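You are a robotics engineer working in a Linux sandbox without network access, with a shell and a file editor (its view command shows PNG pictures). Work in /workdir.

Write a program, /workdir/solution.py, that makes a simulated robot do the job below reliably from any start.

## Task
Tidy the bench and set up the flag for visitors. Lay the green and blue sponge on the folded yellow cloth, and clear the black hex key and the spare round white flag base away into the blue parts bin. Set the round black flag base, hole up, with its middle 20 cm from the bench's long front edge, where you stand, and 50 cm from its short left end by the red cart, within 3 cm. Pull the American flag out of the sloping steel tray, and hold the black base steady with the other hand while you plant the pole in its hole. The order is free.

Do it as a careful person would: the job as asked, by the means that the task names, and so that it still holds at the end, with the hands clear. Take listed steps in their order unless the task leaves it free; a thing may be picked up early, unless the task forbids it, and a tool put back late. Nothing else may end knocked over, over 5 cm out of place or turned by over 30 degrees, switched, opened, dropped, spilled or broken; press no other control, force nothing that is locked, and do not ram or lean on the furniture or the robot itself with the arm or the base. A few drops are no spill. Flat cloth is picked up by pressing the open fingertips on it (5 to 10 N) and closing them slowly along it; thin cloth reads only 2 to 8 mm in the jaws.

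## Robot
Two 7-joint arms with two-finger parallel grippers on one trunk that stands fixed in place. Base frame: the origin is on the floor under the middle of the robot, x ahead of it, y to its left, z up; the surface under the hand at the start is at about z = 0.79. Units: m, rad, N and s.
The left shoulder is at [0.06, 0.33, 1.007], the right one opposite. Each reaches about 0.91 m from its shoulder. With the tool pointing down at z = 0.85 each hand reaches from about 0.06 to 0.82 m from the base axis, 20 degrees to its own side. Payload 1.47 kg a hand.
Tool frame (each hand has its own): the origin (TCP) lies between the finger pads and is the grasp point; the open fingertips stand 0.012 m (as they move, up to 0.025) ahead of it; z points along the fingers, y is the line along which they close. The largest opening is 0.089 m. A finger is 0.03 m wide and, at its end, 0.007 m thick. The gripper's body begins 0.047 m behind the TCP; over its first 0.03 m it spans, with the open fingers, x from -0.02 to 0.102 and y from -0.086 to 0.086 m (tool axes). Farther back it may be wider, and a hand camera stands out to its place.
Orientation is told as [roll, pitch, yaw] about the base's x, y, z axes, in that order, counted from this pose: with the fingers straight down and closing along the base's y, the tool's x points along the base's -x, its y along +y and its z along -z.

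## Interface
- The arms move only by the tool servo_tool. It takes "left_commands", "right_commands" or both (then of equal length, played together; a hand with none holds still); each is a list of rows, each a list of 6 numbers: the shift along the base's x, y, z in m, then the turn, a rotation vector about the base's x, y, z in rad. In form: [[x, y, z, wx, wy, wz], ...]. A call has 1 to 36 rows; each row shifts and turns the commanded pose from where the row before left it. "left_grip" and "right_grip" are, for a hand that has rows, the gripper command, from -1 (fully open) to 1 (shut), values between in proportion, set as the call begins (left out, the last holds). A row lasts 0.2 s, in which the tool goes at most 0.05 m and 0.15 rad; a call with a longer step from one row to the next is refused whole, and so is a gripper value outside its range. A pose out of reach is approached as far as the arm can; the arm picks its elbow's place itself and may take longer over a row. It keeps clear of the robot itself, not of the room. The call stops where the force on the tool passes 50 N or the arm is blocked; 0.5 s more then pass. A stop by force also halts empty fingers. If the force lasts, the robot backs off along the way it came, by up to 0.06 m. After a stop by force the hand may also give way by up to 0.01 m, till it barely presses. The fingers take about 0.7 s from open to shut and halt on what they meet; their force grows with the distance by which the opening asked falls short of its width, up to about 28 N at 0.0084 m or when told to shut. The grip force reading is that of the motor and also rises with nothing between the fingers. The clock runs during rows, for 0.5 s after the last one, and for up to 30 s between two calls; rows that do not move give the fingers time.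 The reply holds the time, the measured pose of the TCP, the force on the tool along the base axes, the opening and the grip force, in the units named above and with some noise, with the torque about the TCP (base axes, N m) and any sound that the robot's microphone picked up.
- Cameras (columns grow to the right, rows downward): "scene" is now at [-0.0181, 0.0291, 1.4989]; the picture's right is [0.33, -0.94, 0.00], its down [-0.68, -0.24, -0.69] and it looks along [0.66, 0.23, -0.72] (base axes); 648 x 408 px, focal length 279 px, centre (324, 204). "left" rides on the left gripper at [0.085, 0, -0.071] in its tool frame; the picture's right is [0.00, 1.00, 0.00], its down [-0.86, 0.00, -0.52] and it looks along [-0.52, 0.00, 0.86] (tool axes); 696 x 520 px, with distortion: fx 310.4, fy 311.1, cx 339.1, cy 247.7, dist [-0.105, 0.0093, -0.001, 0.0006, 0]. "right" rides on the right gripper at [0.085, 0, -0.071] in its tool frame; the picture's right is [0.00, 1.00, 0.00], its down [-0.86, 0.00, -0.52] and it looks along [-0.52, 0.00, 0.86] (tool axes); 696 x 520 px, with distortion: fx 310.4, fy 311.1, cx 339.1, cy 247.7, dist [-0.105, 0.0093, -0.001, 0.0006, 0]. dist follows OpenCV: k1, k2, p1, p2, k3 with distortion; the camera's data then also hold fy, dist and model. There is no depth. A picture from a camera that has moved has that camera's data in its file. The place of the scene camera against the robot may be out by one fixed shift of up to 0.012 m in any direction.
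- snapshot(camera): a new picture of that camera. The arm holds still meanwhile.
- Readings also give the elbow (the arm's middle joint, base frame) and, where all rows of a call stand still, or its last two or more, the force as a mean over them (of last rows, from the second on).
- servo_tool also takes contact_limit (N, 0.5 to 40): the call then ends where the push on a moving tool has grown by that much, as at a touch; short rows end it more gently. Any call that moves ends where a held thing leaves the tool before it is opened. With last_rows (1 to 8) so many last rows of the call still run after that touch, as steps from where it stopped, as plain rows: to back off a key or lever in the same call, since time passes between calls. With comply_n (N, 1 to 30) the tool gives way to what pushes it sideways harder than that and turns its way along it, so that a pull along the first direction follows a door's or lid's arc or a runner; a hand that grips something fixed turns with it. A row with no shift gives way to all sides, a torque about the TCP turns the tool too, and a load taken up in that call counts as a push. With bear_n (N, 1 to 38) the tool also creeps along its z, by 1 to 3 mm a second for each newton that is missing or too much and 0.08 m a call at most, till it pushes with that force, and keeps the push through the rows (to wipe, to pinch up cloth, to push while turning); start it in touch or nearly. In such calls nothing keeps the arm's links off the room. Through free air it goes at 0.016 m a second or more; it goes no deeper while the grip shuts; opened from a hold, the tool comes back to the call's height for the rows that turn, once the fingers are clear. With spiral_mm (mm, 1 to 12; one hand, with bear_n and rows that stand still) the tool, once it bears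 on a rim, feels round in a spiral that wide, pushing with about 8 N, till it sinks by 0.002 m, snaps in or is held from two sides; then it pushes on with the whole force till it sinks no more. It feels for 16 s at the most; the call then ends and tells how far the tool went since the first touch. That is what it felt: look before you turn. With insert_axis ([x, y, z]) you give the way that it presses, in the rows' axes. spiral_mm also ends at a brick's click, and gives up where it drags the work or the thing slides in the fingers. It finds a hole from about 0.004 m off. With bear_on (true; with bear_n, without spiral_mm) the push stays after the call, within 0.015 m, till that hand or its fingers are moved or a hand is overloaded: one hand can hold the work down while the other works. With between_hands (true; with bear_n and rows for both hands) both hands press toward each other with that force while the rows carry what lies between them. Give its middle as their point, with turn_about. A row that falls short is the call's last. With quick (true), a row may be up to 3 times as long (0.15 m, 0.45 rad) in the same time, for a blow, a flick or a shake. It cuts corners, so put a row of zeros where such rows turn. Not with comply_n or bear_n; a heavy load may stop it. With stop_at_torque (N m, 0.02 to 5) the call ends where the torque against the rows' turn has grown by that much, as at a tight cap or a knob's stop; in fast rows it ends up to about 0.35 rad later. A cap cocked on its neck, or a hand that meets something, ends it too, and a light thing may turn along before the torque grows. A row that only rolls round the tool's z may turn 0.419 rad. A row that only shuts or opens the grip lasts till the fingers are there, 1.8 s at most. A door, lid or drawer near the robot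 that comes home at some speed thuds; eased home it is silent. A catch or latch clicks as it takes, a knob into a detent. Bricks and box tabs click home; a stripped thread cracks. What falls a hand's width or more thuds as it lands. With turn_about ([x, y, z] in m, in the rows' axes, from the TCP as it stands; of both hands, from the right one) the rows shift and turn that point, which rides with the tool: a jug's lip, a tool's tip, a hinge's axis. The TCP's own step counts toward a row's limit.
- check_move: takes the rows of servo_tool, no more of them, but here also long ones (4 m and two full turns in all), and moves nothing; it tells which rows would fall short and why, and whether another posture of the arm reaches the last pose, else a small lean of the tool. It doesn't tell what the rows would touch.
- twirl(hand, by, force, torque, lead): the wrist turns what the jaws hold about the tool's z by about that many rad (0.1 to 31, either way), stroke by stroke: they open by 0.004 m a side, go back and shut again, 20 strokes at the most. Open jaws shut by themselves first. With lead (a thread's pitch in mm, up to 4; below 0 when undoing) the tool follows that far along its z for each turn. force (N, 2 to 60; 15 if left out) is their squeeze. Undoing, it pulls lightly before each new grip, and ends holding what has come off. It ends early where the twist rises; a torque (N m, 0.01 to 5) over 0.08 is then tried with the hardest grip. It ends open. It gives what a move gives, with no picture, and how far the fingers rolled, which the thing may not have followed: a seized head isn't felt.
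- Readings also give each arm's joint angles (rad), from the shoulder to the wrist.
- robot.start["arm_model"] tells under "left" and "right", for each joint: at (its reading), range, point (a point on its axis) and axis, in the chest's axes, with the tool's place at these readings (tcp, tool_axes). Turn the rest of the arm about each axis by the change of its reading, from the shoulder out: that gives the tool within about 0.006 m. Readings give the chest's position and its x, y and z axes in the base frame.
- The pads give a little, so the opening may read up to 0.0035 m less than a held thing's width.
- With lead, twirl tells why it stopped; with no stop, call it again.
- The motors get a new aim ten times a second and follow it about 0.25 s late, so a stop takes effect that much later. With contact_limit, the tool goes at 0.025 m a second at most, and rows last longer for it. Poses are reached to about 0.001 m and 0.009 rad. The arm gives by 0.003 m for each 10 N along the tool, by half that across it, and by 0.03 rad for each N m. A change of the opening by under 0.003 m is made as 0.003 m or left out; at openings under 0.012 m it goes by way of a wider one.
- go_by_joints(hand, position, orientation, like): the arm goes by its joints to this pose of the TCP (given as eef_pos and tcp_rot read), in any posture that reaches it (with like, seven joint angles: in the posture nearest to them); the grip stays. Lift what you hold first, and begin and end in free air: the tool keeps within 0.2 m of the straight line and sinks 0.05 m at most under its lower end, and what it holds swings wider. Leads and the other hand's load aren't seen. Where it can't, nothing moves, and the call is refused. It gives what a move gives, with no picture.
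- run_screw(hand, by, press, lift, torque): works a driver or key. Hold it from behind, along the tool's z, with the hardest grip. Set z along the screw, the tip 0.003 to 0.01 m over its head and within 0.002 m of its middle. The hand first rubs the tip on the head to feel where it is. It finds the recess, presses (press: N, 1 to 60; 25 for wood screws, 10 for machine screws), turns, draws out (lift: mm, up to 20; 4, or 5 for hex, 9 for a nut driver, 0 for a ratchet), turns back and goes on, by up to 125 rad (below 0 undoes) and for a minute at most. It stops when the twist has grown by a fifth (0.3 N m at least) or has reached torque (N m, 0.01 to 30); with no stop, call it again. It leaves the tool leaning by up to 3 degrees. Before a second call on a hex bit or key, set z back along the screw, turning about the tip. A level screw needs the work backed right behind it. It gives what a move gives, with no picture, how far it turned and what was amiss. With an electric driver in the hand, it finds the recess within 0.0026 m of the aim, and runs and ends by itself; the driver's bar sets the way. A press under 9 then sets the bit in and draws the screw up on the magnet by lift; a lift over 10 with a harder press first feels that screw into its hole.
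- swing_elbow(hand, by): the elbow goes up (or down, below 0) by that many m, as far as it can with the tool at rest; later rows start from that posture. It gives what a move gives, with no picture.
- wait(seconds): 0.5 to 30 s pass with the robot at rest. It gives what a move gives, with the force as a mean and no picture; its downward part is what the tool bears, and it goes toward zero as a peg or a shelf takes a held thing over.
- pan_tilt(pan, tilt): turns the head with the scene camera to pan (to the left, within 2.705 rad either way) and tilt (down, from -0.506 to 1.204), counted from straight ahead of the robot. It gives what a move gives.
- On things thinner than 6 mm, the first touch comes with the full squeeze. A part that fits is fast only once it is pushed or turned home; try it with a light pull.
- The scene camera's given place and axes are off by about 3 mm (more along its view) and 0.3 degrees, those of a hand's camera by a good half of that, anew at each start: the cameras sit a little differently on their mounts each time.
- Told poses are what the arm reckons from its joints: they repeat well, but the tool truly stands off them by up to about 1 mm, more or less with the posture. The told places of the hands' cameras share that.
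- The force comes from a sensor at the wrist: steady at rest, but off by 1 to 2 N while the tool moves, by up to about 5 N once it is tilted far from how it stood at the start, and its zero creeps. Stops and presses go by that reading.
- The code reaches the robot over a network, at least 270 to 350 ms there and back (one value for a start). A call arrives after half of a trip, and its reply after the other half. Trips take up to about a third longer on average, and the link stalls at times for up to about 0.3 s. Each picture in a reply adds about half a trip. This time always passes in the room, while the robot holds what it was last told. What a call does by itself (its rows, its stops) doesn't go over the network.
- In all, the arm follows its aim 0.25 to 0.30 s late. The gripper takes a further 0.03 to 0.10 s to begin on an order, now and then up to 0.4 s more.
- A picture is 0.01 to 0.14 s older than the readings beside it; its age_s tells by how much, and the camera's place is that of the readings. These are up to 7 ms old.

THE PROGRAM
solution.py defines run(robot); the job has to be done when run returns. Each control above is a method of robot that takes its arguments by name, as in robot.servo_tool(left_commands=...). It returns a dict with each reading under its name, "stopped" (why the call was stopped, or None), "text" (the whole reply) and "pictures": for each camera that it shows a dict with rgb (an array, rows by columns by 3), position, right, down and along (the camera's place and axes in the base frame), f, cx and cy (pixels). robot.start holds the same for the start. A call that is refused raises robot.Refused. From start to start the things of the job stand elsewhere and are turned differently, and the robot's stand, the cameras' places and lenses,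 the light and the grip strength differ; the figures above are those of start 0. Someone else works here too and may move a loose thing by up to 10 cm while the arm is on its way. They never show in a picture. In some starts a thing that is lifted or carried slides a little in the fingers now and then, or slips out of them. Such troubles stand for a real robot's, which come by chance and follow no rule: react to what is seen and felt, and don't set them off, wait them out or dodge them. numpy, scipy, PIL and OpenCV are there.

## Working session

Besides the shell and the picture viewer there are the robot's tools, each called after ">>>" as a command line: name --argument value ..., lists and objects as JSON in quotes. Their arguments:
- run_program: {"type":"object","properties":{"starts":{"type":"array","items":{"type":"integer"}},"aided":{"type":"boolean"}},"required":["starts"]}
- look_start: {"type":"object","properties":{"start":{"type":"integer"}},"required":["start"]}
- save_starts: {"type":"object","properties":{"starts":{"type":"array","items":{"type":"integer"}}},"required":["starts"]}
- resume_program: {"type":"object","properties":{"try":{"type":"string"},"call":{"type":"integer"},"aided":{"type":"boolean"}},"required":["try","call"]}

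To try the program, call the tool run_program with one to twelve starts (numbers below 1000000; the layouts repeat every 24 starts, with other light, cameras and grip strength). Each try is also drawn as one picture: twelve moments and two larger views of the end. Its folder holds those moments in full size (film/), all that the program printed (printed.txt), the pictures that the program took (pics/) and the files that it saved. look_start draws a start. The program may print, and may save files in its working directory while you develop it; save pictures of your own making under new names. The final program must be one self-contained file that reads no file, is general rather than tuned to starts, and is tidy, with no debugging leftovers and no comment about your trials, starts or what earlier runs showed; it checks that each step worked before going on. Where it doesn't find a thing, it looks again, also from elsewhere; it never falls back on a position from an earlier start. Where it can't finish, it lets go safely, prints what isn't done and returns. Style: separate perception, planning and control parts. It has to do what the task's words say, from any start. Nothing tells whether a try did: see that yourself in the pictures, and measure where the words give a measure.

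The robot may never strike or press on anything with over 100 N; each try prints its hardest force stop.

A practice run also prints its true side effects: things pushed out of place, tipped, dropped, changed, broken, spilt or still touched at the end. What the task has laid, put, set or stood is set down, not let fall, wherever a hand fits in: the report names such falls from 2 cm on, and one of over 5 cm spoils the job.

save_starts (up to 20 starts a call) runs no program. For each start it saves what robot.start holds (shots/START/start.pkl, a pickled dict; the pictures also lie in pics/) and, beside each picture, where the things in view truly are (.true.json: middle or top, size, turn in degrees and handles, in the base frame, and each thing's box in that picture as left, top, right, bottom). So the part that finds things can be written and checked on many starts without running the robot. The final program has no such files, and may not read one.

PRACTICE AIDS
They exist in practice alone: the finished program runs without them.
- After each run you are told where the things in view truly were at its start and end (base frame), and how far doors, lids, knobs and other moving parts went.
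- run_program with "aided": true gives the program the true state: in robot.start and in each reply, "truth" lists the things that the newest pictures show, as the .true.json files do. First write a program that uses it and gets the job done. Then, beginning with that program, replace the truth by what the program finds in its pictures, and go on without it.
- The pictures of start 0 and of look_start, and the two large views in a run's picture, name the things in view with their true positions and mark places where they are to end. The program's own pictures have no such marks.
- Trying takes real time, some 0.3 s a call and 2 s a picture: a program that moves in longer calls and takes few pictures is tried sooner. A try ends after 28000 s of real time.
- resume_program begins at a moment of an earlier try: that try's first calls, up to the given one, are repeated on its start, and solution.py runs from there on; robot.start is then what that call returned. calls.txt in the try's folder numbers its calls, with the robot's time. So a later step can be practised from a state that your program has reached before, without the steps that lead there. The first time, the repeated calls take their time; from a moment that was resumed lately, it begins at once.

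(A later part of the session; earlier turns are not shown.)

```bash
cd /workdir; cat src/p2*.py
```

```text
# ======================================================================================
# Perception
# ======================================================================================

class View:
    """One picture with its camera, and which of its pixels nothing is known to hide."""
    COARSE = 4

    def __init__(self, picture, spheres=(), solids=()):
        self.rgb = np.asarray(picture["rgb"], np.float32)
        self.position = np.asarray(picture["position"], float)
        u, _, vt = np.linalg.svd(np.array([picture[k] for k in ("right", "down", "along")], float))
        self.axes = u @ vt
        self.focal = np.array([picture["f"], picture.get("fy", picture["f"])], float)
        self.centre = np.array([picture["cx"], picture["cy"]], float) - 0.5
        self.dist = np.array(picture.get("dist", np.zeros(5)), float)
        rows, cols = (np.arange(n // self.COARSE) * self.COARSE + 1.5 for n in self.rgb.shape[:2])
        self.coarse_rays = self.rays(np.stack(np.meshgrid(cols, rows), -1))
        self.clear = np.ones(self.coarse_rays.shape[:2], bool)
        self.hide(spheres, solids)
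        self.tone, self.glare = None, None

    def distort(self, xy):
        k1, k2, p1, p2, k3 = self.dist
        x, y = xy[..., 0], xy[..., 1]
        r2 = x * x + y * y
        gain = 1 + r2 * (k1 + r2 * (k2 + r2 * k3))
        return np.stack([x * gain + 2 * p1 * x * y + p2 * (r2 + 2 * x * x),
                         y * gain + p1 * (r2 + 2 * y * y) + 2 * p2 * x * y], -1)

    def rays(self, pixels):
        seen = (np.asarray(pixels, float) - self.centre) / self.focal
        xy = seen.copy()
        for _ in range(15):
            xy += seen - self.distort(xy)
        return unit(np.concatenate([xy, np.ones_like(xy[..., :1])], -1) @ self.axes)

    def project(self, points):
        local = (np.asarray(points, float) - self.position) @ self.axes.T
        xy = np.clip(local[..., :2] / np.maximum(local[..., 2:], 1e-3), -3, 3)
        pixels = self.distort(xy) * self.focal + self.centre
        return np.where(local[..., 2:] > 1e-3, pixels, -1e3)

    def cast(self, points, z):
        """Where the lines of sight through these points meet the level z."""
        sight = np.asarray(points, float) - self.position
        return self.position + sight * (z - self.position[2]) / np.minimum(sight[..., 2:], -1e-4)

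    def hide(self, spheres=(), solids=()):
        for sphere in spheres:
            to = sphere[:3] - self.position
            if to @ to > sphere[3] ** 2:
                self.clear &= self.coarse_rays @ to < np.sqrt(to @ to - sphere[3] ** 2)
        for planes in solids:
            rate = self.coarse_rays @ planes[:, :3].T + 1e-9
            hit = -(planes[:, :3] @ self.position + planes[:, 3]) / rate
            enter = np.where(rate < 0, hit, 0).max(-1)
            self.clear &= enter > np.where(rate > 0, hit, np.inf).min(-1)

    def behind(self, solids):
        """A copy in which these solids, too, hide what lies behind them."""
        other = copy.copy(self)
        other.clear = self.clear.copy()
        other.hide(solids=solids)
        return other

    def balance(self, on_bench):
        """Sets tone: log brightness, redness and blueness of each pixel against the bench;
        and glare: the brightness from which on a pixel is washed out."""
        tone = np.log(self.rgb + 8)
        tone = np.stack([tone.mean(-1), tone[..., 0] - tone[..., 1], tone[..., 2] - tone[..., 1]], -1)
        small = cv2.resize(tone, self.clear.shape[::-1], interpolation=cv2.INTER_AREA)
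        grey = (self.clear & (np.abs(small[..., 1] - 0.02) < 0.16) & (np.abs(small[..., 2] + 0.08) < 0.2)
                & (small[..., 0] < np.log(185)))
        top = grey & on_bench(self.cast(self.position + self.coarse_rays, BENCH_Z))
        chosen = top if top.sum() > 150 else grey
        neutral = np.median(small[chosen], axis=0) if chosen.any() else np.float32((4.6, 0, -0.08))
        self.tone, self.glare = tone - neutral, np.log(230) - neutral[0]
        return self

    def sample(self, points):
        """Tone at a sheet (rows, columns, 3) of points, and which of them are in sight."""
        pixels = self.project(points).astype(np.float32)
        tone = cv2.remap(self.tone, pixels, None, cv2.INTER_LINEAR, borderMode=cv2.BORDER_REPLICATE)
        clear = cv2.remap(self.clear.astype(np.uint8), (pixels - 1.5) / self.COARSE, None, cv2.INTER_NEAREST)
        return tone, clear > 0

    def sees(self, points):
        return float(self.sample(np.reshape(points, (1, -1, 3)))[1].mean())


class Sheet:
    """A picture laid onto a plane, whose two axes run along the rows and the columns."""

    def __init__(self, view, corner, axes, size, step):
        self.view, self.corner, self.axes, self.step = view, corner, np.array(axes, float), step
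        rows, cols = (np.arange(0, length, step) for length in size)
        self.points = corner + rows[:, None, None] * self.axes[0] + cols[None, :, None] * self.axes[1]
        tone, self.clear = view.sample(self.points)
        self.light, self.red, self.blue = (np.ascontiguousarray(tone[..., i]) for i in range(3))

    @classmethod
    def level(cls, view, area, z, step):
        """The level z over an area, without the parts that are seen too flatly."""
        sheet = cls(view, np.r_[area[0][:2], z], np.eye(3)[:2], area[1][:2] - area[0][:2], step)
        sheet.clear &= unit(view.position - sheet.points)[..., 2] > 0.3
        return sheet

    @classmethod
    def facing(cls, view, middle, along, size, step):
        """A plane through a point that holds the direction `along` and faces the camera."""
        axes = np.array([unit(along), unit(np.cross(along, middle - view.position))])
        return cls(view, middle - np.array(size) / 2 @ axes, axes, size, step)

    def cells(self, points):
        """Row and column in which points appear."""
        normal = np.cross(*self.axes)
        depth = (self.corner - self.view.position) @ normal
        sight = np.asarray(points, float) - self.view.position
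        hits = self.view.position + sight / np.maximum(sight @ normal / depth, 0.05)[..., None]
        return (hits - self.corner) @ self.axes.T / self.step

    def read(self, layer, points):
        """Interpolated values of a layer of a level sheet, at any array of x and y."""
        cells = ((points - self.corner[:2]) / self.step).astype(np.float32)
        flat = cells.reshape(-1, 2)[:, ::-1]
        padded = np.pad(flat, ((0, -len(flat) % 1024), (0, 0))).reshape(-1, 1024, 2)
        values = cv2.remap(layer.astype(np.float32), padded, None, cv2.INTER_LINEAR, borderValue=np.nan)
        return values.ravel()[:len(flat)].reshape(cells.shape[:-1])

    def outline(self, parts):
        """Mask of what the convex parts cover."""
        mask = np.zeros(self.clear.shape, np.uint8)
        for part in parts:
            cells = np.clip(self.cells(part)[:, ::-1], -3000, 3000)
            cv2.fillConvexPoly(mask, cv2.convexHull(np.round(cells * 16).astype(np.int32)), 1, shift=4)
        return mask > 0

    def blobs(self, mask, least_area):
        """Middles of the patches of a mask, the largest first."""
        mask = cv2.morphologyEx(mask.astype(np.uint8), cv2.MORPH_OPEN, np.ones((3, 3), np.uint8))
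        _, _, stats, middles = cv2.connectedComponentsWithStats(mask)
        order = 1 + np.argsort(-stats[1:, cv2.CC_STAT_AREA])
        return [self.corner + middles[i][::-1] * self.step @ self.axes for i in order
                if stats[i, cv2.CC_STAT_AREA] * self.step ** 2 >= least_area]

    def over(self, bench, margin=0.0):
        """Which cells have the bench's top behind them."""
        return on_top(bench, self.view.cast(self.points, BENCH_Z), margin)


def around(point, reach):
    return np.asarray(point[:2]) - reach, np.asarray(point[:2]) + reach


def widen(area, by):
    return area[0] - by, area[1] + by


def within(area, points):
    return np.all((points[..., :2] >= area[0]) & (points[..., :2] <= area[1]), -1)


def ramp(values, low, high):
    return np.clip((values - low) / (high - low), 0, 1)


def climb(score, start, steps, halvings, moves=25):
    """Pattern search for the highest score."""
    best, steps = np.array(start, float), np.array(steps, float)
    top = score(best)
    for _ in range(halvings + 1):
        for _ in range(moves):
            tries = best + np.vstack([np.diag(steps), -np.diag(steps)])
            scores = [score(t) for t in tries]
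            if max(scores) <= top:
                break
            best, top = tries[int(np.argmax(scores))], max(scores)
        steps /= 2
    return best, top


def on_top(bench, points, margin=0.0):
    local = bench.to_local(points)
    return ((local[..., 0] > margin) & (local[..., 0] < BENCH_DEPTH - margin)
            & (local[..., 1] < -margin) & (local[..., 1] > margin - BENCH_LENGTH))


def work_area(bench):
    corners = bench.to_base(box((-0.07, 0.74), (0.07, -1.0), (0,)))
    return corners.min(0)[:2], corners.max(0)[:2]


def find_bench(views):
    """The bench's front left corner and its turn, from where its grey top gives way to floor."""
    sheets = [Sheet.level(view, np.array([(0.0, -0.7), (1.0, 1.15)]), BENCH_Z, 0.002) for view in views]
    rims = []
    for sheet in sheets:
        red, blue = (cv2.blur(layer, (3, 3)) for layer in (sheet.red, sheet.blue))
        top = (np.abs(red) < 0.09) & (np.abs(blue) < 0.12) & (np.abs(sheet.light) < 0.6) & sheet.clear
        rims.append((sheet, top, ((blue > 0.2) | (red > 0.3)) & sheet.clear))

    def edge_points(outward):
        shift = tuple(int(n) for n in -np.array(outward))
        found = []
        for sheet, top, beyond in rims:
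            inside = np.all([np.roll(top, [-k * n for n in shift], (0, 1)) for k in (4, 8, 14, 22)], 0)
            outside = np.all([np.roll(beyond, [k * n for n in shift], (0, 1)) for k in (1, 3, 5)], 0)
            found.append(sheet.points[inside & outside & ~beyond][:, :2])
        return np.vstack(found)

    def strongest_line(points, angles):
        bins = np.arange(-1.5, 1.5, 0.002)
        votes = [np.convolve(np.histogram(points @ heading(a)[:2], bins)[0], np.ones(5), "same") for a in angles]
        i, j = np.unravel_index(np.argmax(votes), np.shape(votes))
        offsets = points @ heading(angles[i])[:2]
        near = np.abs(offsets - bins[j]) < 0.008
        return angles[i], offsets[near]

    yaw, front = strongest_line(edge_points((-1, 0)), np.radians(np.arange(-20, 20.1, 0.25)))
    _, left = strongest_line(edge_points((0, 1)), [yaw + np.pi / 2])
    if len(front) < 100 or len(left) < 50:
        return None
    corner = (np.median(front) + 0.002) * heading(yaw) + (np.median(left) - 0.002) * heading(yaw + np.pi / 2)
    return Place(corner + UP * BENCH_Z, yaw)


def is_yellow(sheet):
    return (sheet.blue < -0.2) & (sheet.light > 0.15) & (sheet.red < -0.2 * sheet.blue - 0.02) & (sheet.red > -0.3)


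def is_wood(sheet):
    return (sheet.blue < -0.14) & (sheet.red > -0.1 * sheet.blue) & (sheet.red < 0.55) & (sheet.light > -0.35)


def is_slate(sheet):
    return (cv2.blur(sheet.blue - 0.3 * sheet.light, (3, 3)) > 0.1) & (sheet.blue < 0.3) & (sheet.red > -0.15)


def is_green(sheet):
    return (sheet.red < -0.17) & (sheet.blue < 0.08)


def is_blue(sheet):
    return (sheet.blue > 0.25) & (sheet.red < -0.12)


def is_sponge(sheet):
    return is_green(sheet) | (sheet.red < -0.2)


def plain_votes(colour):
    return lambda sheet, bench: colour(sheet) * 2.0 - 1


def cloth_votes(sheet, bench):
    return np.where(is_yellow(sheet), 1.0, is_sponge(sheet) * sheet.over(bench) - 1.0)


def bin_votes(sheet, bench):
    carpet = ~sheet.over(bench, 0.004) & is_blue(sheet) & (sheet.blue < 0.56)
    return np.where(carpet | (sheet.light > 0.55), 0.0, is_blue(sheet) * 2.0 - 1)


def sponge_votes(sheet, bench):
    carpet = ~sheet.over(bench, 0.004) & is_blue(sheet)
    return np.where(carpet, 0.0, is_sponge(sheet) * 2.0 - 1)


@dataclass
class ColouredFinder:
    """Finds a thing by laying its outline on votes: 1 for it, -1 against it, 0 unknown."""
    colour: object
    votes: object
    shapes: dict
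    least_area: float
    yaws: object
    least_quality: float

    def fit(self, view, bench, start, yaws, step):
        """The best place near `start`; its quality is the agreement, given with the share in sight."""
        parts = self.shapes[start.form]
        corners = np.vstack(parts)
        middle = start.point + UP * corners[:, 2].max() / 2
        size = 2 * np.linalg.norm(corners, axis=1).max() + 0.1
        sheet = Sheet.facing(view, middle, np.cross(middle - view.position, view.axes[0]), (size, size), 0.0015)
        votes = self.votes(sheet, bench) * sheet.clear

        def place_at(state):
            return replace(start, point=np.r_[state[:2], start.point[2]], yaw=state[2])

        def mask(state):
            return sheet.outline([place_at(state).to_base(part) for part in parts])

        def score(state):
            return float(votes[mask(state)].sum())

        states = sorted(((*start.point[:2], yaw) for yaw in yaws), key=score, reverse=True)
        fits = [climb(score, state, (step, step, 12 * step), 3, 25 if len(yaws) > 1 else 1) for state in states[:4]]
        state = max(fits, key=lambda fit: fit[1])[0]
        inside = mask(state)
        rim = (cv2.dilate(inside.astype(np.uint8), np.ones((13, 13), np.uint8)) > 0) & ~inside
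        agree, against = (votes[inside] > 0).sum(), (votes[inside] < 0).sum() + (votes[rim] > 0).sum()
        in_sight = (votes[inside] != 0).mean() if inside.any() else 0.0
        return replace(place_at(state), quality=agree / max(agree + against, 1)), in_sight

    def find(self, view, bench, area, z):
        height = np.vstack(next(iter(self.shapes.values())))[:, 2].max()
        sheet = Sheet.level(view, area, z + height / 2, 0.003)
        best = None
        for seed in sheet.blobs(self.colour(sheet) & sheet.clear & sheet.over(bench), self.least_area)[:3]:
            for rank, form in enumerate(self.shapes):
                place, in_sight = self.fit(view, bench, Place(np.r_[seed[:2], z], form=form),
                                           bench.yaw + np.array(self.yaws), 0.008)
                place.quality *= min(1.0, 1.3 * in_sight) - 0.05 * bool(rank)
                if best is None or place.quality > best.quality:
                    best = place
                if place.quality > 0.85:
                    break
        return best

    def rate(self, view, bench, place):
        fitted, in_sight = self.fit(view, bench, place, [place.yaw], 0.003)
        return fitted.quality if in_sight > 0.15 else None


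@dataclass
class DiscFinder:
    """Finds a flag base as a circle along which `strength` is greater inside than outside."""
    strength: object
    contrast: float
    least_quality: float

    def rim_steps(self, sheet, layer, centres, inner, outer):
        circle = ring(1, 0, 32)[:, :2]
        inside, outside = (sheet.read(layer, centres[..., None, :] + r * circle) for r in (inner, outer))
        return (inside - outside) / self.contrast

    def search(self, view, bench, area, z, least_seen):
        step = 0.001 if np.ptp(area, axis=0).max() < 0.4 else 0.0015
        sheet = Sheet.level(view, widen(area, 0.05), z + DISC_THICK / 2, step)
        layer = np.where(sheet.clear, cv2.blur(self.strength(sheet), (3, 3)), np.nan)

        def score(centres):
            steps = np.clip(self.rim_steps(sheet, layer, centres, DISC_RADIUS - 0.004, DISC_RADIUS + 0.007), -1, 1)
            return np.nansum(steps, -1) / np.maximum(np.isfinite(steps).sum(-1), least_seen)

        def sharpness(centre):
            steps = self.rim_steps(sheet, layer, centre, DISC_RADIUS - 0.0018, DISC_RADIUS + 0.0018)
            return np.nansum(np.clip(steps, -1, 2))

        filled = cv2.blur(np.nan_to_num(np.minimum(layer, 2 * self.contrast)), (int(0.05 / step),) * 2)
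        likely = (filled > 0.2 * self.contrast) & within(area, sheet.points) & on_top(bench, sheet.points)
        centres = sheet.points[::2, ::2][likely[::2, ::2]][:, :2]
        if not len(centres):
            return None
        centre, _ = climb(sharpness, centres[np.argmax(score(centres))], (0.002, 0.002), 3, 3)
        return Place(np.r_[centre, z], 0.0, float(score(centre)))

    def find(self, view, bench, area, z):
        return self.search(view, bench, area, z, 24)

    def rate(self, view, bench, place):
        if view.sees(place.to_base(ring(DISC_RADIUS, DISC_THICK))) < 0.3:
            return None
        found = self.search(view, bench, around(place.point, 0.007), place.point[2], 8)
        return found.quality if found else 0.0


def darkness(sheet):
    colourful = (np.abs(sheet.red) > 0.2) | (np.abs(sheet.blue - 0.05) > 0.27)
    return np.where(colourful, -0.1, 2.5 * sheet.blue - sheet.light)


def whiteness(sheet):
    return sheet.light - 1.5 * (np.abs(sheet.blue - 0.07) + np.abs(sheet.red))


class KeyFinder:
    """Finds the hex key as a dark L on even ground. Its place is the middle of the long arm,
    with yaw toward the bend; form is 1 where the short arm turns left, else -1."""
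    least_quality = 0.7

    def __init__(self):
        half = KEY_LONG / 2
        stations = np.array([(a, 0) for a in np.linspace(0.004 - half, half - 0.012, 10)]
                            + [(half, b) for b in (0.012, 0.020, KEY_SHORT - 0.005)]
                            + [(-half - 0.01, 0), (half + 0.012, 0), (half, KEY_SHORT + 0.01), (half, -0.011)])
        across = 0.007 * np.array([(0, 1)] * 10 + [(1, 0)] * 3 + [(0, 1)] * 2 + [(1, 0)] * 2)
        self.probes = np.stack([stations, stations + across, stations - across])

    @staticmethod
    def layer(view, area, z):
        sheet = Sheet.level(view, widen(area, 0.07), z + KEY_THICK / 2, 0.001)
        colour = np.maximum(np.abs(sheet.red) - 0.15, 0) + np.maximum(-sheet.blue - 0.12, 0)
        layer = cv2.blur(1.5 * np.clip(sheet.blue, -0.15, 0.15) - sheet.light - 2 * colour, (3, 3))
        return sheet, layer

    def ridges(self, sheet, layer, centres, yaw, form):
        """How far each station stands out from both its sides; nan where it is hidden."""
        offsets = (self.probes * (1, form)) @ turn(UP * yaw)[:2, :2].T
        middle, left, right = np.moveaxis(sheet.read(layer, centres[..., None, None, :] + offsets), -2, 0)
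        return middle - np.maximum(left, right) - 0.5 * np.abs(left - right)

    def score(self, sheet, layer, centres, yaw, form, full=0.15):
        r = np.clip(np.nan_to_num(self.ridges(sheet, layer, centres, yaw, form)) / full, -0.5, 1)
        return 0.6 * r[..., :10].mean(-1) + 0.4 * r[..., 10:13].mean(-1) - 0.4 * np.maximum(r[..., 13:], 0).mean(-1)

    def find(self, view, bench, area, z):
        sheet, layer = self.layer(view, area, z)
        thin = cv2.morphologyEx(layer, cv2.MORPH_TOPHAT, cv2.getStructuringElement(cv2.MORPH_ELLIPSE, (13, 13)))
        crest = (thin > 0.12) & (thin >= cv2.dilate(thin, np.ones((3, 3), np.uint8)) * 0.97)
        layer = np.where(sheet.clear, layer, np.nan)
        centres = sheet.points[crest & sheet.clear & within(area, sheet.points) & on_top(bench, sheet.points, 0.005)]
        if not len(centres):
            return None
        centres = centres[np.unique(np.round(centres / 0.002), axis=0, return_index=True)[1], :2]
        centres = centres[np.argsort(-sheet.read(thin, centres))[:2500]]
        leads = []
        for yaw, form in itertools.product(np.radians(np.arange(0, 360, 4)), (1, -1)):
            scores = self.score(sheet, layer, centres, yaw, form)
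            leads.append((scores.max(), *centres[np.argmax(scores)], yaw, form))
        found = []
        for _, x, y, yaw, form in sorted(leads, reverse=True)[:5]:
            state, _ = climb(lambda s, f=form: self.score(sheet, layer, s[:2], s[2], f, 0.6),
                             (x, y, yaw), (0.002, 0.002, 0.03), 2)
            quality = float(self.score(sheet, layer, state[:2], state[2], form))
            found.append(Place(np.r_[state[:2], z], state[2], quality, form))
        return max(found, key=lambda place: place.quality)

    def rate(self, view, bench, place):
        sheet, layer = self.layer(view, around(place.point, 0.0), place.point[2])
        centres = place.to_base(box((0,), np.linspace(-0.006, 0.006, 13), (0,)))[:, :2]
        ridges = np.vstack([self.ridges(sheet, np.where(sheet.clear, layer, np.nan), centres, place.yaw + slant,
                                        place.form)[:, :10] for slant in (-0.05, 0, 0.05)])
        seen = np.isfinite(ridges).sum(1)
        if seen.max() < 3:
            return None
        return float((np.nansum(np.clip(ridges / 0.1, -0.5, 1), 1) / np.maximum(seen, 3)).max())


def plane_through(a, b, c):
    normal = unit(np.cross(b - a, c - a))
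    return np.r_[normal, -normal @ a]


def nearest_in(planes, point):
    """The point nearest to the given one that lies in all these planes."""
    planes = np.array(planes)
    return point - np.linalg.pinv(planes[:, :3], 0.05) @ (planes[:, :3] @ point + planes[:, 3])


def pole_in(planes, guess):
    """The pole nearest to the guess that lies in all these planes."""
    tip, upper = (nearest_in(planes, guess.at(distance)) for distance in (0.0, POLE_GRIP))
    return Pole(tip, unit(upper - tip))


def sideways_slope(layer):
    return cv2.Sobel(cv2.GaussianBlur(layer, (0, 0), 0.8, sigmaY=1.5), cv2.CV_32F, 1, 0) / 8


def rod_strength(sheet):
    """How much each cell looks like the middle of a beige rod that runs down the sheet."""
    edges = np.hypot(sideways_slope(sheet.light), 2 * sideways_slope(sheet.blue))
    half = int(round(POLE_RADIUS / sheet.step))
    light, red, blue = (cv2.blur(layer, (half + 2, 7)) for layer in (sheet.light, sheet.red, sheet.blue))
    beige = np.maximum(ramp(-blue, -0.05, 0.12), 0.7 * ramp(light - sheet.view.glare, -0.08, 0.02))
    beige *= ramp(0.25 - np.abs(red - 0.06), 0, 0.1) * ramp(blue, -0.7, -0.5)
    both = np.sqrt(np.roll(edges, half, 1) * np.roll(edges, -half, 1))
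    return (beige * both / (both + 0.04)).astype(np.float32)


def sight_pole(view, guess, span, reach, lean):
    """The plane in which a camera sees the bare pole, or None. It is sought over a span of its
    length, within a reach to each side of the guess and within a lean against it."""
    sheet = Sheet.facing(view, guess.at(np.mean(span)), guess.axis, (span[1] - span[0], 2 * reach), 0.0005)
    strength = np.where(sheet.clear, rod_strength(sheet) - 0.15, 0).astype(np.float32)
    rows = np.arange(len(strength), dtype=np.float32)[:, None]
    from_middle = rows - rows.mean()

    def along(layer, columns, slope):
        cells = np.broadcast_arrays(np.float32(columns + slope * from_middle), rows)
        return cv2.remap(layer, np.dstack(cells), None, cv2.INTER_CUBIC)

    slopes = np.arange(-lean, lean, 2 / len(rows))
    sums = np.array([along(strength, np.arange(strength.shape[1]), slope).sum(0) for slope in slopes])
    best, column = np.unravel_index(np.argmax(sums), sums.shape)
    (column, slope), total = climb(lambda line: along(strength, *line).sum(), (column, slopes[best]),
                                   (0.5, 1 / len(rows)), 3)
    seen = along(sheet.clear.astype(np.float32), column, slope).sum()
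    dev_log("pole line", "rival", round(float(np.delete(sums, np.arange(max(int(column) - 16, 0), min(int(column) + 16, sums.shape[1])), 1).max(initial=0)) * sheet.step, 4), round(total * sheet.step, 4), round(total / max(seen, 1), 2), "seen", round(seen * sheet.step, 3), "off", round(column * sheet.step - reach, 4), "slope", round(slope, 3))  #DEV
    if total * sheet.step < 0.008 or total < 0.2 * seen:
        return None
    ends = [sheet.corner + np.array([rows.mean() + s, column + slope * s]) * sheet.step @ sheet.axes for s in (-50, 50)]
    return plane_through(view.position, *ends)


def with_tip(view, pole):
    """The pole with its end where the camera, from the side of the flag, sees it end."""
    sheet = Sheet.facing(view, pole.tip, pole.axis, (0.11, 0.02), 0.0005)
    strength = rod_strength(sheet)[:, 18:23].max(1)
    row = np.argmin(np.cumsum(strength - 0.6 * np.median(strength[-40:])))
    sight = unit(view.position - pole.tip) @ pole.axis
    near_rim = POLE_RADIUS * sight / np.sqrt(1 - sight ** 2)
    return Pole(pole.at((row + 1) * sheet.step - 0.055 + near_rim), pole.axis)


def sight_base(view, place):
    """The upright plane through the camera about which a flag base looks the same on both sides."""
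    sheet = Sheet.facing(view, place.point + UP * 0.015, UP, (0.17, 0.11), 0.0004)
    near = cv2.dilate(sheet.outline(parts_of("black", place)).astype(np.uint8), np.ones((27, 27), np.uint8))
    slopes = sideways_slope(sheet.light) * near
    shifts = np.arange(-30, 31)
    likeness = np.array([np.sqrt(np.maximum(-slopes * np.roll(slopes[:, ::-1], s, 1), 0)).sum() for s in shifts])
    best = 1 + np.argmax(likeness[1:-1])
    before, peak, after = likeness[best - 1:best + 2]
    shift = shifts[best] + np.clip(0.5 * (after - before) / (2 * peak - before - after + 1e-9), -1, 1)
    middle = sheet.corner + (slopes.shape[1] - 1 + shift) / 2 * sheet.step * sheet.axes[1]
    dev_log("base line", round((slopes.shape[1] - 1 + shift) / 2 * sheet.step - 0.055, 4), "peak", round(peak / np.median(likeness), 2))  #DEV
    return plane_through(view.position, middle, middle + UP)


SPONGE_FORMS = (SPONGE, (SPONGE[0], SPONGE[2], SPONGE[1]), (SPONGE[1], SPONGE[2], SPONGE[0]))
FINDERS = {
    "bin": ColouredFinder(is_blue, bin_votes, {None: BIN_WALLS + [block((0.14, 0.09, 0.005))]},
                          0.004, np.arange(24) * np.pi / 12, 0.72),
    "cloth": ColouredFinder(is_yellow, cloth_votes, {None: PARTS["cloth"]}, 0.003, np.arange(6) * np.pi / 12, 0.65),
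    "block": ColouredFinder(is_wood, plain_votes(is_wood), {None: PARTS["block"][:1]}, 0.002, (-0.2, 0, 0.2), 0.45),
    "scale": ColouredFinder(is_slate, plain_votes(is_slate), {None: PARTS["scale"]}, 0.012, (-0.15, 0, 0.15), 0.68),
    "sponge": ColouredFinder(is_sponge, sponge_votes, {form: [block(form)] for form in SPONGE_FORMS},
                             0.0012, np.arange(12) * np.pi / 12, 0.68),
    "white": DiscFinder(whiteness, 0.4, 0.72),
    "black": DiscFinder(darkness, 0.14, 0.72),
    "key": KeyFinder()}


class Scene:
    """What is known of the bench and of the things on it."""

    def __init__(self, bench):
        self.bench = bench
        self.places = {}
        self.flag_solids = [bench.to_base(OVER_TRAY)]
        self.tray = [half_spaces(bench.to_base(part)) for part in TRAY]
        self.surrounds = [half_spaces(bench.to_base(part)) for part in SURROUNDS]
        self.trunk = [half_spaces(part) for part in TRUNK]

    def goal(self):
        return self.bench.to_base((*GOAL_ON_BENCH, 0))

    def upright_in_tray(self):
        """A pole that stands square on the tray's upper end: where to begin looking for the flag."""
        return Pole(self.bench.to_base(TRAY_TOP_CORNER), turn(UP * self.bench.yaw) @ TRAY_NORMAL)

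    def lies_on(self, support, point, margin=0.0):
        if support not in self.places:
            return False
        size = {"cloth": CLOTH, "bin": BIN}[support]
        return bool(np.all(np.abs(self.places[support].to_local(point)[:2]) < np.array(size[:2]) / 2 - margin))

    def is_home(self, name):
        """Whether a thing lies where the job wants it."""
        point = self.places[name].point
        if HOMES[name] is None:
            return np.linalg.norm((point - self.goal())[:2]) < 0.02
        return self.lies_on(HOMES[name], point, 0.035 if name == "sponge" else 0.005)

    def things(self, without=(), margin=0.0):
        return [half_spaces(part) for name, place in self.places.items() if name not in without
                for part in parts_of(name, place, margin)]

    def solids(self, without=()):
        flag = [] if "flag" in without else [half_spaces(part) for part in self.flag_solids]
        return self.tray + self.surrounds + self.trunk + self.things(without) + flag

    def masked(self, name, view):
        """The view without the other things, which could hide this one or be taken for it."""
        return view.behind(self.surrounds + self.things((name, "cloth", "key"), 0.005))

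    def find_in(self, name, view, area):
        finder, view = FINDERS[name], self.masked(name, view)
        place = finder.find(view, self.bench, area, BENCH_Z)
        if place and name in HOMES:
            raised = view.cast(place.point, BENCH_Z + CLOTH[2])
            if self.lies_on("cloth", raised):
                return finder.find(view, self.bench, around(raised, 0.06), raised[2])
        return place

    def find(self, name, views, area=None):
        """The best sighting of a thing in these views, or None."""
        found = [self.find_in(name, view, work_area(self.bench) if area is None else area) for view in views]
        return max((place for place in found if place and place.quality >= FINDERS[name].least_quality),
                   key=lambda place: place.quality, default=None)

    def is_gone(self, name, view):
        """Whether the view shows that a thing is no longer where it was."""
        rating = FINDERS[name].rate(self.masked(name, view), self.bench, self.places[name])
        dev_log("rate", name, rating)  #DEV
        return rating is not None and rating < 0.6
```

```bash
cd /workdir; cat src/p3*.py
```

```text
# ======================================================================================
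# Planning
# ======================================================================================

class Arm:
    """Kinematics of one arm, for many postures at once."""

    def __init__(self, start, side):
        model = start["arm_model"][side]
        chest, axes = np.array(start["chest position"]), np.array(start["chest axes"])
        self.side = side
        self.rest = np.array(model["at"])
        self.low, self.high = np.array(model["range"]).T
        self.points = np.array(model["point"]) @ axes + chest
        self.axes = unit(np.array(model["axis"]) @ axes)
        self.cross = np.cross(np.eye(3), self.axes[:, None, :])
        self.tcp = np.array(model["tcp"]) @ axes + chest
        self.tool = Rotation.from_matrix((np.array(model["tool_axes"]) @ axes).T).as_matrix()
        self.shoulder, upper, elbow, wrist = self.points[1:5]
        forearm = self.axes[4] * np.sign(self.axes[4] @ (elbow - wrist))
        flange = self.tcp + self.tool[:, 2] * ((wrist - self.tcp) @ self.tool[:, 2])
        hull = [(1, (self.shoulder + upper) / 2, 0.115), (2, upper, 0.08), (2, elbow, 0.115)]
        hull += [(3, wrist + forearm * d, r) for d, r in
                 ((0.30, 0.10), (0.24, 0.07), (0.18, 0.06), (0.12, 0.065), (0.06, 0.08))]
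        hull += [(4, wrist, 0.088), (5, (wrist + flange) / 2 + self.tool[:, 2] * 0.02, 0.062),
                 (5, flange, 0.055), (5, flange + self.tool[:, 2] * 0.04, 0.047)]
        self.hull_links, self.hull_points, self.hull_radii = (np.array(part) for part in zip(*hull))

    def links(self, q):
        rotation, shift = np.tile(np.eye(3), (len(q), 1, 1)), np.zeros((len(q), 3))
        rotations, shifts = [], []
        for i, k in enumerate(self.cross):
            angle = (q[:, i] - self.rest[i])[:, None, None]
            joint = np.eye(3) + np.sin(angle) * k + (1 - np.cos(angle)) * (k @ k)
            shift = shift + np.einsum("nij,nj->ni", rotation, self.points[i] - joint @ self.points[i])
            rotation = rotation @ joint
            rotations.append(rotation)
            shifts.append(shift)
        return np.stack(rotations, 1), np.stack(shifts, 1)

    def pose(self, q):
        rotations, shifts = self.links(np.atleast_2d(q))
        return rotations[:, 6] @ self.tcp + shifts[:, 6], rotations[:, 6] @ self.tool

    def jacobian(self, q):
        rotations, shifts = self.links(q)
        point = rotations[:, 6] @ self.tcp + shifts[:, 6]
        axes = np.einsum("nkij,kj->nki", rotations, self.axes)
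        pivots = np.einsum("nkij,kj->nki", rotations, self.points) + shifts
        columns = np.concatenate([np.cross(axes, point[:, None] - pivots), axes], 2)
        return point, rotations[:, 6] @ self.tool, columns.transpose(0, 2, 1)

    def spheres(self, q):
        rotations, shifts = self.links(np.atleast_2d(q))
        centres = np.einsum("nkij,kj->nki", rotations[:, self.hull_links], self.hull_points)
        centres += shifts[:, self.hull_links]
        return np.concatenate([centres, np.broadcast_to(self.hull_radii[:, None], (*centres.shape[:2], 1))], 2)

    def solve(self, points, axes, seeds, steps=12, free_roll=False):
        """Postures near the seeds that reach the poses, and which of them do."""
        q = np.array(seeds, float)
        for _ in range(steps):
            point, rotation, jacobian = self.jacobian(q)
            error = np.c_[points - point, turn_between(rotation, axes)]
            damped = jacobian @ jacobian.transpose(0, 2, 1) + 2e-4 * np.eye(6)
            change = np.einsum("nji,nj->ni", jacobian, np.linalg.solve(damped, error[..., None])[..., 0])
            q += change * np.minimum(1, 0.35 / (np.abs(change).max(1, keepdims=True) + 1e-9))
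            q[:, :6] = np.clip(q[:, :6], self.low[:6], self.high[:6])
        if free_roll:
            q[:, 6] = wrap(q[:, 6])
        inside = np.minimum(q - self.low, self.high - q).min(1) > 0.06
        return q, inside & (np.linalg.norm(error, axis=1) < 0.001)

    def seeds(self, points, axes, swivel):
        """Elbow-up postures that point toward the poses, the elbow swung aside by swivel."""
        to = points - self.shoulder
        q = np.tile([0.0, 0.2, -swivel, 1.5, 0.0, 1.1, 0.0], (len(points), 1))
        q[:, 0] = np.arctan2(to[:, 1], to[:, 0]) * self.axes[0, 2] + 0.7 * swivel
        _, rotation, jacobian = self.jacobian(q)
        tilt = np.array([align(a, b) for a, b in zip(rotation[:, :, 2], axes[:, :, 2])])
        roll = np.einsum("ni,ni->n", turn_between(tilt @ rotation, axes),
                         np.einsum("nij,nj->ni", tilt, jacobian[:, 3:, 6]))
        q[:, 6] = roll
        return q

    def strain(self, q):
        """Cost of postures near a joint's end, near a singularity or with the elbow swung far."""
        room = np.minimum(q - self.low, self.high - q)
        agility = np.linalg.svd(self.jacobian(q)[2], compute_uv=False)[:, -1]
        return (4 * np.maximum(0.35 - room, 0).sum(1) + 30 * np.maximum(0.07 - agility, 0)
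                + 0.15 * np.abs(q[:, 2]) + 0.04 * np.abs(q[:, 4]) + 0.02 * np.abs(q[:, 6]))


class Room:
    """Obstacles: convex solids, as their half spaces, and spheres."""

    def __init__(self, solids, spheres):
        most = max(len(planes) for planes in solids)
        self.planes = np.array([np.resize(planes, (most, 4)) for planes in solids], np.float32)
        self.spheres = np.reshape(spheres, (-1, 4)).astype(np.float32)

    def gaps(self, spheres):
        """For each set of spheres, the least gap to any obstacle."""
        gaps = []
        for chunk in np.array_split(spheres.astype(np.float32), 1 + len(spheres) // 100):
            centres = chunk[..., :3].reshape(-1, 3)
            heights = centres @ self.planes[..., :3].reshape(-1, 3).T + self.planes[..., 3].ravel()
            nearest = heights.reshape(len(centres), len(self.planes), -1).max(2).min(1)
            if len(self.spheres):
                squares = ((centres ** 2).sum(1)[:, None] + (self.spheres[:, :3] ** 2).sum(1)
                           - 2 * centres @ self.spheres[:, :3].T)
                nearest = np.minimum(nearest, (np.sqrt(np.abs(squares)) - self.spheres[:, 3]).min(1))
            gaps.append((nearest.reshape(chunk.shape[:2]) - chunk[..., 3]).min(1))
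        return np.concatenate(gaps)

    def blocks(self, eyes, target):
        """Which lines of sight to the target an obstacle cuts."""
        along = np.linspace(0.1, 0.9, 25)[None, :, None]
        line = eyes[:, None] + along * (target - eyes[:, None])
        return self.gaps(np.concatenate([line, np.full((*line.shape[:2], 1), 0.004)], 2)) < 0


@dataclass
class Hand:
    """How a hand is set: its opening, and the spheres of what it holds in the tool's frame."""
    opening: float
    load: np.ndarray = field(default_factory=lambda: np.zeros((0, 4)))

    def spheres(self, points, axes):
        """The palm's spheres, the fingers' and the load's, at many poses."""
        def placed(local):
            centres = np.einsum("nij,kj->nki", axes, local[:, :3]) + points[:, None]
            return np.concatenate([centres, np.broadcast_to(local[:, 3:], (*centres.shape[:2], 1))], 2)
        return placed(palm_spheres(self.opening)), placed(np.vstack([finger_spheres(self.opening), self.load]))

    def gaps(self, room, points, axes, working=False):
        """Least gap at each pose. At work, the fingers and the load may be down on the bench."""
        palm, ends = self.spheres(points, axes)
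        everything = np.concatenate([palm, ends], 1)
        low = palm if working else everything
        return np.minimum(room.gaps(everything), (low[..., 2] - low[..., 3]).min(1) - BENCH_Z)


def whole_arm(arm, hand, joints, point, axes):
    """The spheres of an arm with its hand and load."""
    palm, ends = hand.spheres(point[None], axes[None])
    return np.vstack([arm.spheres(joints)[0], palm[0], ends[0]])


@dataclass
class Stance:
    """A working pose of a hand, the way back from it, and the posture at the end of that way."""
    point: np.ndarray
    axes: np.ndarray
    back: np.ndarray
    cost: float = 0.0
    target: object = None
    working_joints: np.ndarray = None
    joints: np.ndarray = None

    def is_like(self, other):
        return np.abs(self.axes - other.axes).max() < 0.12 and np.abs(self.point - other.point).max() < 0.012


def crowding(gaps, wanted):
    return 3 * (np.maximum(wanted - gaps, 0) / wanted) ** 2


def settle(arm, hand, room, options, thorough=False, keep=90):
    """The options that the arm can take without touching anything, the best first."""
    if not options:
        return []
    points, axes, backs, costs = (np.array([getattr(o, k) for o in options]) for k in ("point", "axes", "back", "cost"))
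    gaps = np.min([hand.gaps(room, points + t * backs, axes, True) for t in (0, 0.15, 0.3, 0.5, 0.75)], 0)
    gaps = np.minimum(gaps, hand.gaps(room, points + backs, axes) - 0.005)
    wrists = points - 0.247 * axes[:, :, 2]
    stretch = np.linalg.norm(wrists - arm.shoulder, axis=1)
    costs = costs + crowding(gaps, 0.02)
    usable = np.flatnonzero((gaps > 0.001) & (stretch < 0.722))
    usable = usable[np.argsort((costs + 25 * np.maximum(stretch - 0.68, 0))[usable])]
    stances = []
    for first in range(0, min(len(usable), 4 * keep), keep):
        batch = usable[first:first + keep]
        swivels = (0.0, 0.7, -0.7, 1.4)
        index = np.tile(batch, len(swivels))
        seeds = np.vstack([arm.seeds(points[batch], axes[batch], swivel) for swivel in swivels])
        working, good = arm.solve(points[index], axes[index], seeds, 25, free_roll=True)
        index, working = index[good], working[good]
        if not len(index):
            continue
        middle, good = arm.solve(points[index] + backs[index] / 2, axes[index], working, 8)
        above, also = arm.solve(points[index] + backs[index], axes[index], middle, 8)
        link_gaps = np.min([room.gaps(arm.spheres(q)[:, 1:]) for q in (working, middle, above)], 0)
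        total = costs[index] + np.maximum(arm.strain(working), arm.strain(above)) + crowding(link_gaps, 0.03)
        for k in np.flatnonzero(good & also & (link_gaps > 0)):
            stances.append(replace(options[index[k]], cost=total[k], working_joints=working[k], joints=above[k]))
        if stances and not thorough and min(s.cost for s in stances) < costs[batch].max() + 0.5:
            break
    return sorted(stances, key=lambda stance: stance.cost)


def distinct(stances):
    """The first of each group of stances that are much alike."""
    kept = []
    for stance in stances:
        if not any(stance.is_like(other) for other in kept):
            kept.append(stance)
    return kept


def parking_joints(arm):
    """A posture in which the hand waits high up, out to its own side."""
    outward = np.sign(arm.shoulder[1])
    points = np.array([arm.shoulder + (0.27, 0.24 * outward, 0.15)])
    axes = tool_axes(np.pi + 0.7 * outward)[None]
    return arm.solve(points, axes, arm.seeds(points, axes, 0.0), 30, free_roll=True)[0][0]


def posture_gaps(arm, hand, room, q):
    links = arm.spheres(q)[:, 1:]
    link_gaps = np.minimum(room.gaps(links), (links[..., 2] - links[..., 3]).min(1) - BENCH_Z)
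    return np.minimum(link_gaps + 0.01, hand.gaps(room, *arm.pose(q)))


def find_path(arm, hand, room, start, goal):
    """Postures from start to goal between which the joints may run straight; None if there are none."""
    ends = posture_gaps(arm, hand, room, np.array([start, goal]))

    def free(a, b, gap_a, gap_b, margin):
        count = 3 + int(np.abs(b - a).max() / 0.025)
        q = np.linspace(a, b, count)
        points = arm.pose(q)[0]
        run = np.r_[0, np.cumsum(np.linalg.norm(np.diff(points, axis=0), axis=1))]
        wanted = np.minimum(margin, np.minimum(gap_a - 0.003 + 0.1 * run, gap_b - 0.003 + 0.1 * run[::-1]))
        return bool(np.all(posture_gaps(arm, hand, room, q) >= wanted))

    def waypoints(scatter):
        blends = np.linspace(start, goal, 5)
        if scatter:
            blends = np.repeat(blends, 3, 0) + np.random.default_rng(0).normal(0, scatter, (15, 7))
        points, axes = arm.pose(blends)
        inward = unit((arm.shoulder - points) * (1, 1, 0))
        shifts = list(itertools.product((0.0, 0.07, 0.16, 0.3), (0.0, 0.1, 0.22)))
        targets = np.vstack([points + UP * rise + inward * pull for rise, pull in shifts])
        q, good = arm.solve(targets, np.tile(axes, (len(shifts), 1, 1)), np.tile(blends, (len(shifts), 1)), 20)
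        return q[good]

    def search(nodes, margin):
        gaps = np.r_[ends, posture_gaps(arm, hand, room, nodes)] if len(nodes) else ends
        nodes = np.vstack([start, goal, nodes])
        usable = [i for i in range(1, len(nodes)) if i == 1 or gaps[i] > margin]
        weights = np.array([1, 1, 0.5, 0.8, 0.3, 0.4, 0.2])
        spans = np.linalg.norm((nodes[:, None] - nodes[None]) * weights, axis=2) + 0.3
        queue = [(spans[0, i] + spans[i, 1] * (i != 1), spans[0, i], i, (0,)) for i in usable]
        heapq.heapify(queue)
        reached = {0}
        for _ in range(600):
            while queue and queue[0][2] in reached:
                heapq.heappop(queue)
            if not queue:
                break
            _, length, i, trail = heapq.heappop(queue)
            if not free(nodes[trail[-1]], nodes[i], gaps[trail[-1]], gaps[i], margin):
                continue
            if i == 1:
                return [nodes[k] for k in trail + (1,)]
            reached.add(i)
            for k in usable:
                if k not in reached:
                    cost = length + spans[i, k]
                    heapq.heappush(queue, (cost + spans[k, 1] * (k != 1), cost, k, trail + (i,)))
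        return None

    if free(start, goal, *ends, 0.035):
        return [start, goal]
    for scatter, margin in ((0, 0.035), (0, 0.02), (0.35, 0.015)):
        path = search(waypoints(scatter), margin)
        if path:
            return path
    return None


def split_path(arm, path):
    """The same path in hops along which the tool keeps near a straight line."""
    hops = []
    for a, b in zip(path, path[1:]):
        points = arm.pose(np.linspace(a, b, 15))[0]
        stray = np.linalg.norm(points - np.linspace(points[0], points[-1], 15), axis=1).max()
        if stray > 0.12 or points[:, 2].min() < points[[0, -1], 2].min() - 0.03:
            hops += split_path(arm, [a, (a + b) / 2, b])
        else:
            hops.append(b)
    return hops


def pinch(spot, floor, yaw, pitch, roll, width, opening):
    """The pose that shuts the fingertips on `spot`, their lowest corner at the height `floor`."""
    axes = tool_axes(yaw, pitch, roll)
    corners = np.vstack([box((-0.015, 0.015), (-w / 2 - 0.006, w / 2 + 0.006), (fingertip(w),))
                         for w in (width, opening)])
    anchor = axes @ (0.007 * np.clip(pitch / 0.3, -1, 1), 0, fingertip(width) - 0.005)
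    return np.r_[spot[:2] - anchor[:2], floor - (corners @ axes.T)[:, 2].min()], axes


def ways_back(axes, rise):
    """Straight up, or at some cost slanting away as the hand leans."""
    lean = -axes[:, 2] * (1, 1, 0)
    return [(UP * rise, 0.0)] + ([((UP + 1.3 * lean) * rise, 0.1)] if np.linalg.norm(lean) > 0.15 else [])


def pinch_options(spots, floor, yaws, pitches, rolls, width, opening, stiffness=1.0):
    """Stances for each spot (with its cost) and each way of holding the hand."""
    options = []
    for (spot, cost), yaw, pitch, roll in itertools.product(spots, yaws, np.radians(pitches), np.radians(rolls)):
        point, axes = pinch(spot, floor, yaw, pitch, roll, width, opening)
        cost += stiffness * (1.2 * abs(pitch) + 0.5 * max(-pitch, 0) + 3 * abs(roll))
        options += [Stance(point, axes, back, cost + extra) for back, extra in ways_back(axes, 0.11)]
    return options


@dataclass
class Jaws:
    """The openings with which a thing is met, squeezed and let go, and the most that it reads when held."""
    meet: float
    squeeze: float
    release: float
    widest: float


def jaws_for(name, place):
    if name == "sponge":
        width = place.form[1]
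        return Jaws(width + 0.024, 2 * width / 3, width + 0.016, width + 0.005)
    return Jaws(0.026, 0.0, 0.018, 0.009) if name == "key" else Jaws(0.05, 0.0, 0.04, 0.03)


def grasp_options(name, place):
    """The stances in which a thing can be taken."""
    z, opening = place.point[2], jaws_for(name, place).meet
    both_ways = (place.yaw, place.yaw + np.pi)
    if name == "sponge":
        length, width, height = place.form
        spots = [(place.to_base((s * length, 0, 0)), 2.5 * abs(s)) for s in (0, -0.17, 0.17)]
        return pinch_options(spots, z + max(0.005, height - 0.03), both_ways,
                             (0, 15, 30, 42, -15, -30, -42), (0, -9, 9, -18, 18), width - 0.01, opening)
    if name == "key":
        spots = [(place.to_base((s, 0, 0)), 20 * abs(s - 0.008)) for s in (0.008, -0.006, 0.02, -0.02)]
        return pinch_options(spots, z + 0.001, both_ways, (0, 10, 20, 30, 40, -10, -20, -30),
                             (0, -4, 4), KEY_THICK, opening, 1.5)
    return pinch_options([(place.point, 0.0)], z + 0.012, np.arange(24) * np.pi / 12,
                         (0, 12, 24, 36, -12, -24), (0,), 0.024, opening)


def load_spheres(name, place):
    """Spheres that fill a thing where it lies."""
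    if name == "sponge":
        size = np.array(place.form)
        radius = size.min() / 2
        axes = [np.linspace(-s / 2 + radius, s / 2 - radius, int(round(s / radius)) - 1) for s in size]
        local = box(*axes) + UP * size[2] / 2
    elif name == "key":
        radius = 0.004
        local = np.array([(a, 0, 0.003) for a in np.linspace(-1, 1, 8) * (KEY_LONG / 2 - 0.002)]
                         + [(KEY_LONG / 2, place.form * b, 0.003) for b in (0.016, KEY_SHORT - 0.003)])
    else:
        radius = 0.005
        local = ring(DISC_RADIUS - radius, 0.004, 12)
    return np.c_[place.to_base(local), np.full(len(local), radius)]


@dataclass
class Hold:
    """A thing in a hand: where it lay, and the pose in which it was taken."""
    name: str
    place: Place
    point: np.ndarray
    axes: np.ndarray

    def spheres(self):
        spheres = load_spheres(self.name, self.place)
        return np.c_[(spheres[:, :3] - self.point) @ self.axes, spheres[:, 3]]

    def setting_options(self, targets):
        """Stances that put the thing, as level as it lay, at each place (with its cost)."""
        options = []
        for target, cost in targets:
            spin = turn(UP * (target.yaw - self.place.yaw))
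            point = target.point + spin @ (self.point - self.place.point)
            options.append(Stance(point, spin @ self.axes, UP * 0.12, cost, target))
        return options


def spots_near(point, reach, cost):
    """The point itself, and at a cost others round it; each with every turn."""
    spots = [(point, 0.0)] + [(point + step, cost) for step in ring(reach, 0, 4)]
    return [(Place(spot, yaw), extra) for spot, extra in spots for yaw in np.arange(18) * np.pi / 9]


def spots_in_bin(name, bin_place):
    if name == "key":
        return [(Place(bin_place.to_base((0.004 + s, 0, z)), bin_place.yaw + flip), 40 * abs(s) + 60 * (z - 0.005))
                for s in (0, -0.006, 0.006) for z in (0.005, 0.011, 0.017) for flip in (0, np.pi)]
    return [(Place(bin_place.to_base((0.004 + s, 0, 0.012)), bin_place.yaw + yaw), 10 * abs(s))
            for s in (0, -0.015, 0.015) for yaw in np.arange(24) * np.pi / 12]


def clear_spots(bench, room, middle):
    """The roomiest spots on the bench near the given middle, each with every turn."""
    points = bench.to_base(box(np.arange(0.08, 0.36, 0.03), np.arange(-0.75, -0.2, 0.03), (0,)))
    gaps = room.gaps(np.c_[points + UP * 0.004, np.zeros(len(points))][:, None])
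    costs = 20 * np.maximum(0.11 - gaps, 0) + 3 * np.abs(points[:, 1]) + np.linalg.norm(points - middle, axis=1)
    return [(Place(points[i], yaw), costs[i]) for i in np.argsort(costs)[:6] for yaw in np.arange(12) * np.pi / 6]


def follow_thing(name, stance, before, after):
    """A stance carried along with the thing that it is meant for; None if that has moved far."""
    period = {"cloth": np.pi / 2, "white": 1e-6, "black": 1e-6}.get(name, np.pi)
    angle = wrap(after.yaw - before.yaw, period)
    if after.distance(before) > 0.014 or abs(angle) > 0.25:
        return None
    spin = turn(UP * angle * (name != "cloth"))
    return replace(stance, point=after.point + spin @ (stance.point - before.point), axes=spin @ stance.axes)


POLE_OPENING, BASE_OPENING = 0.034, 0.046
HOVER = 0.06


def pole_options(pole):
    """Stances that take the bare pole at a slant, the camera below the hand."""
    options = []
    for bearing, slant, (distance, cost) in itertools.product(np.radians(np.arange(-75, 46, 15)), (48, 56),
                                                              ((POLE_GRIP, 0.0), (POLE_GRIP + 0.012, 0.3))):
        axes = align(UP, pole.axis) @ tool_axes(bearing, np.radians(slant))
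        options.append(Stance(pole.at(distance) - 0.011 * axes[:, 2], axes, -0.07 * unit(axes[:, 2] * (1, 1, 0.5)),
                              cost + 0.6 * abs(bearing + 0.15) + 0.02 * (slant - 48)))
    return options


def steadying_options(place):
    """Stances that hold a base's boss from the side with the fingertips, leaving the hole free."""
    options = []
    for bearing in np.radians(np.arange(20, 171, 10)):
        point = place.point + UP * 0.0385 - 0.008 * heading(bearing)
        options += [Stance(point, tool_axes(bearing, np.radians(47)), UP * 0.08 - reach * heading(bearing), cost, bearing)
                    for reach, cost in ((0.055, 0.0), (0.03, 0.5))]
    return options


def planting_options(held, axes, place, opposite):
    """Stances with the held pole upright on the floor of the base's hole, well apart from the other hand."""
    upright = align(axes @ held.axis, UP) @ axes
    upright = turn(-UP * np.arctan2(upright[1, 2], upright[0, 2])) @ upright
    options = []
    for apart in np.radians(np.arange(100, 151, 10)):
        turned = turn(UP * (opposite - apart)) @ upright
        point = place.point + UP * (BOSS_HEIGHT - HOLE_DEPTH) - turned @ held.tip
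        back = UP * (HOLE_DEPTH + HOVER) - 0.085 * heading(opposite - apart)
        options.append(Stance(point, turned, back, 1.5 * abs(apart - np.radians(120))))
    return options


class HoleGuess:
    """Where the hole may be, about a first estimate, given the spots at which the pole didn't go in."""

    def __init__(self, spread=0.001, play=0.0006):
        self.spots = box(*[np.arange(-0.004, 0.0041, 0.0002)] * 2)
        self.odds = np.exp(-np.linalg.norm(self.spots, axis=1) / spread)
        self.play = play

    def rule_out(self, spot):
        self.odds *= 1 - 0.85 * np.exp(-(np.linalg.norm(self.spots - spot, axis=1) / self.play) ** 4)

    def best(self):
        side = int(np.sqrt(len(self.odds)))
        return self.spots[np.argmax(cv2.GaussianBlur(self.odds.reshape(side, side), (0, 0), 2))]


CAMERA_AT = np.array([0.085, 0.0, -0.071])


def viewing_options(target, distance, bearings, pitches, room):
    """Stances from which the hand's camera sees a point just past the fingertips; the first pitch is best."""
    sight = unit((-0.36, 0, 0.93))
    options = []
    for yaw, pitch, reach in itertools.product(bearings, np.radians(pitches), (1, 0.75)):
        axes = tool_axes(yaw, pitch)
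        point = target - axes @ (CAMERA_AT + sight * distance * reach)
        options.append(Stance(point, axes, np.zeros(3), 0.8 * abs(pitch - np.radians(pitches[0])) + 1 - reach))
    eyes = np.array([o.point + o.axes @ CAMERA_AT for o in options])
    return [o for o, hidden in zip(options, room.blocks(eyes, target + UP * 0.04)) if not hidden]
```

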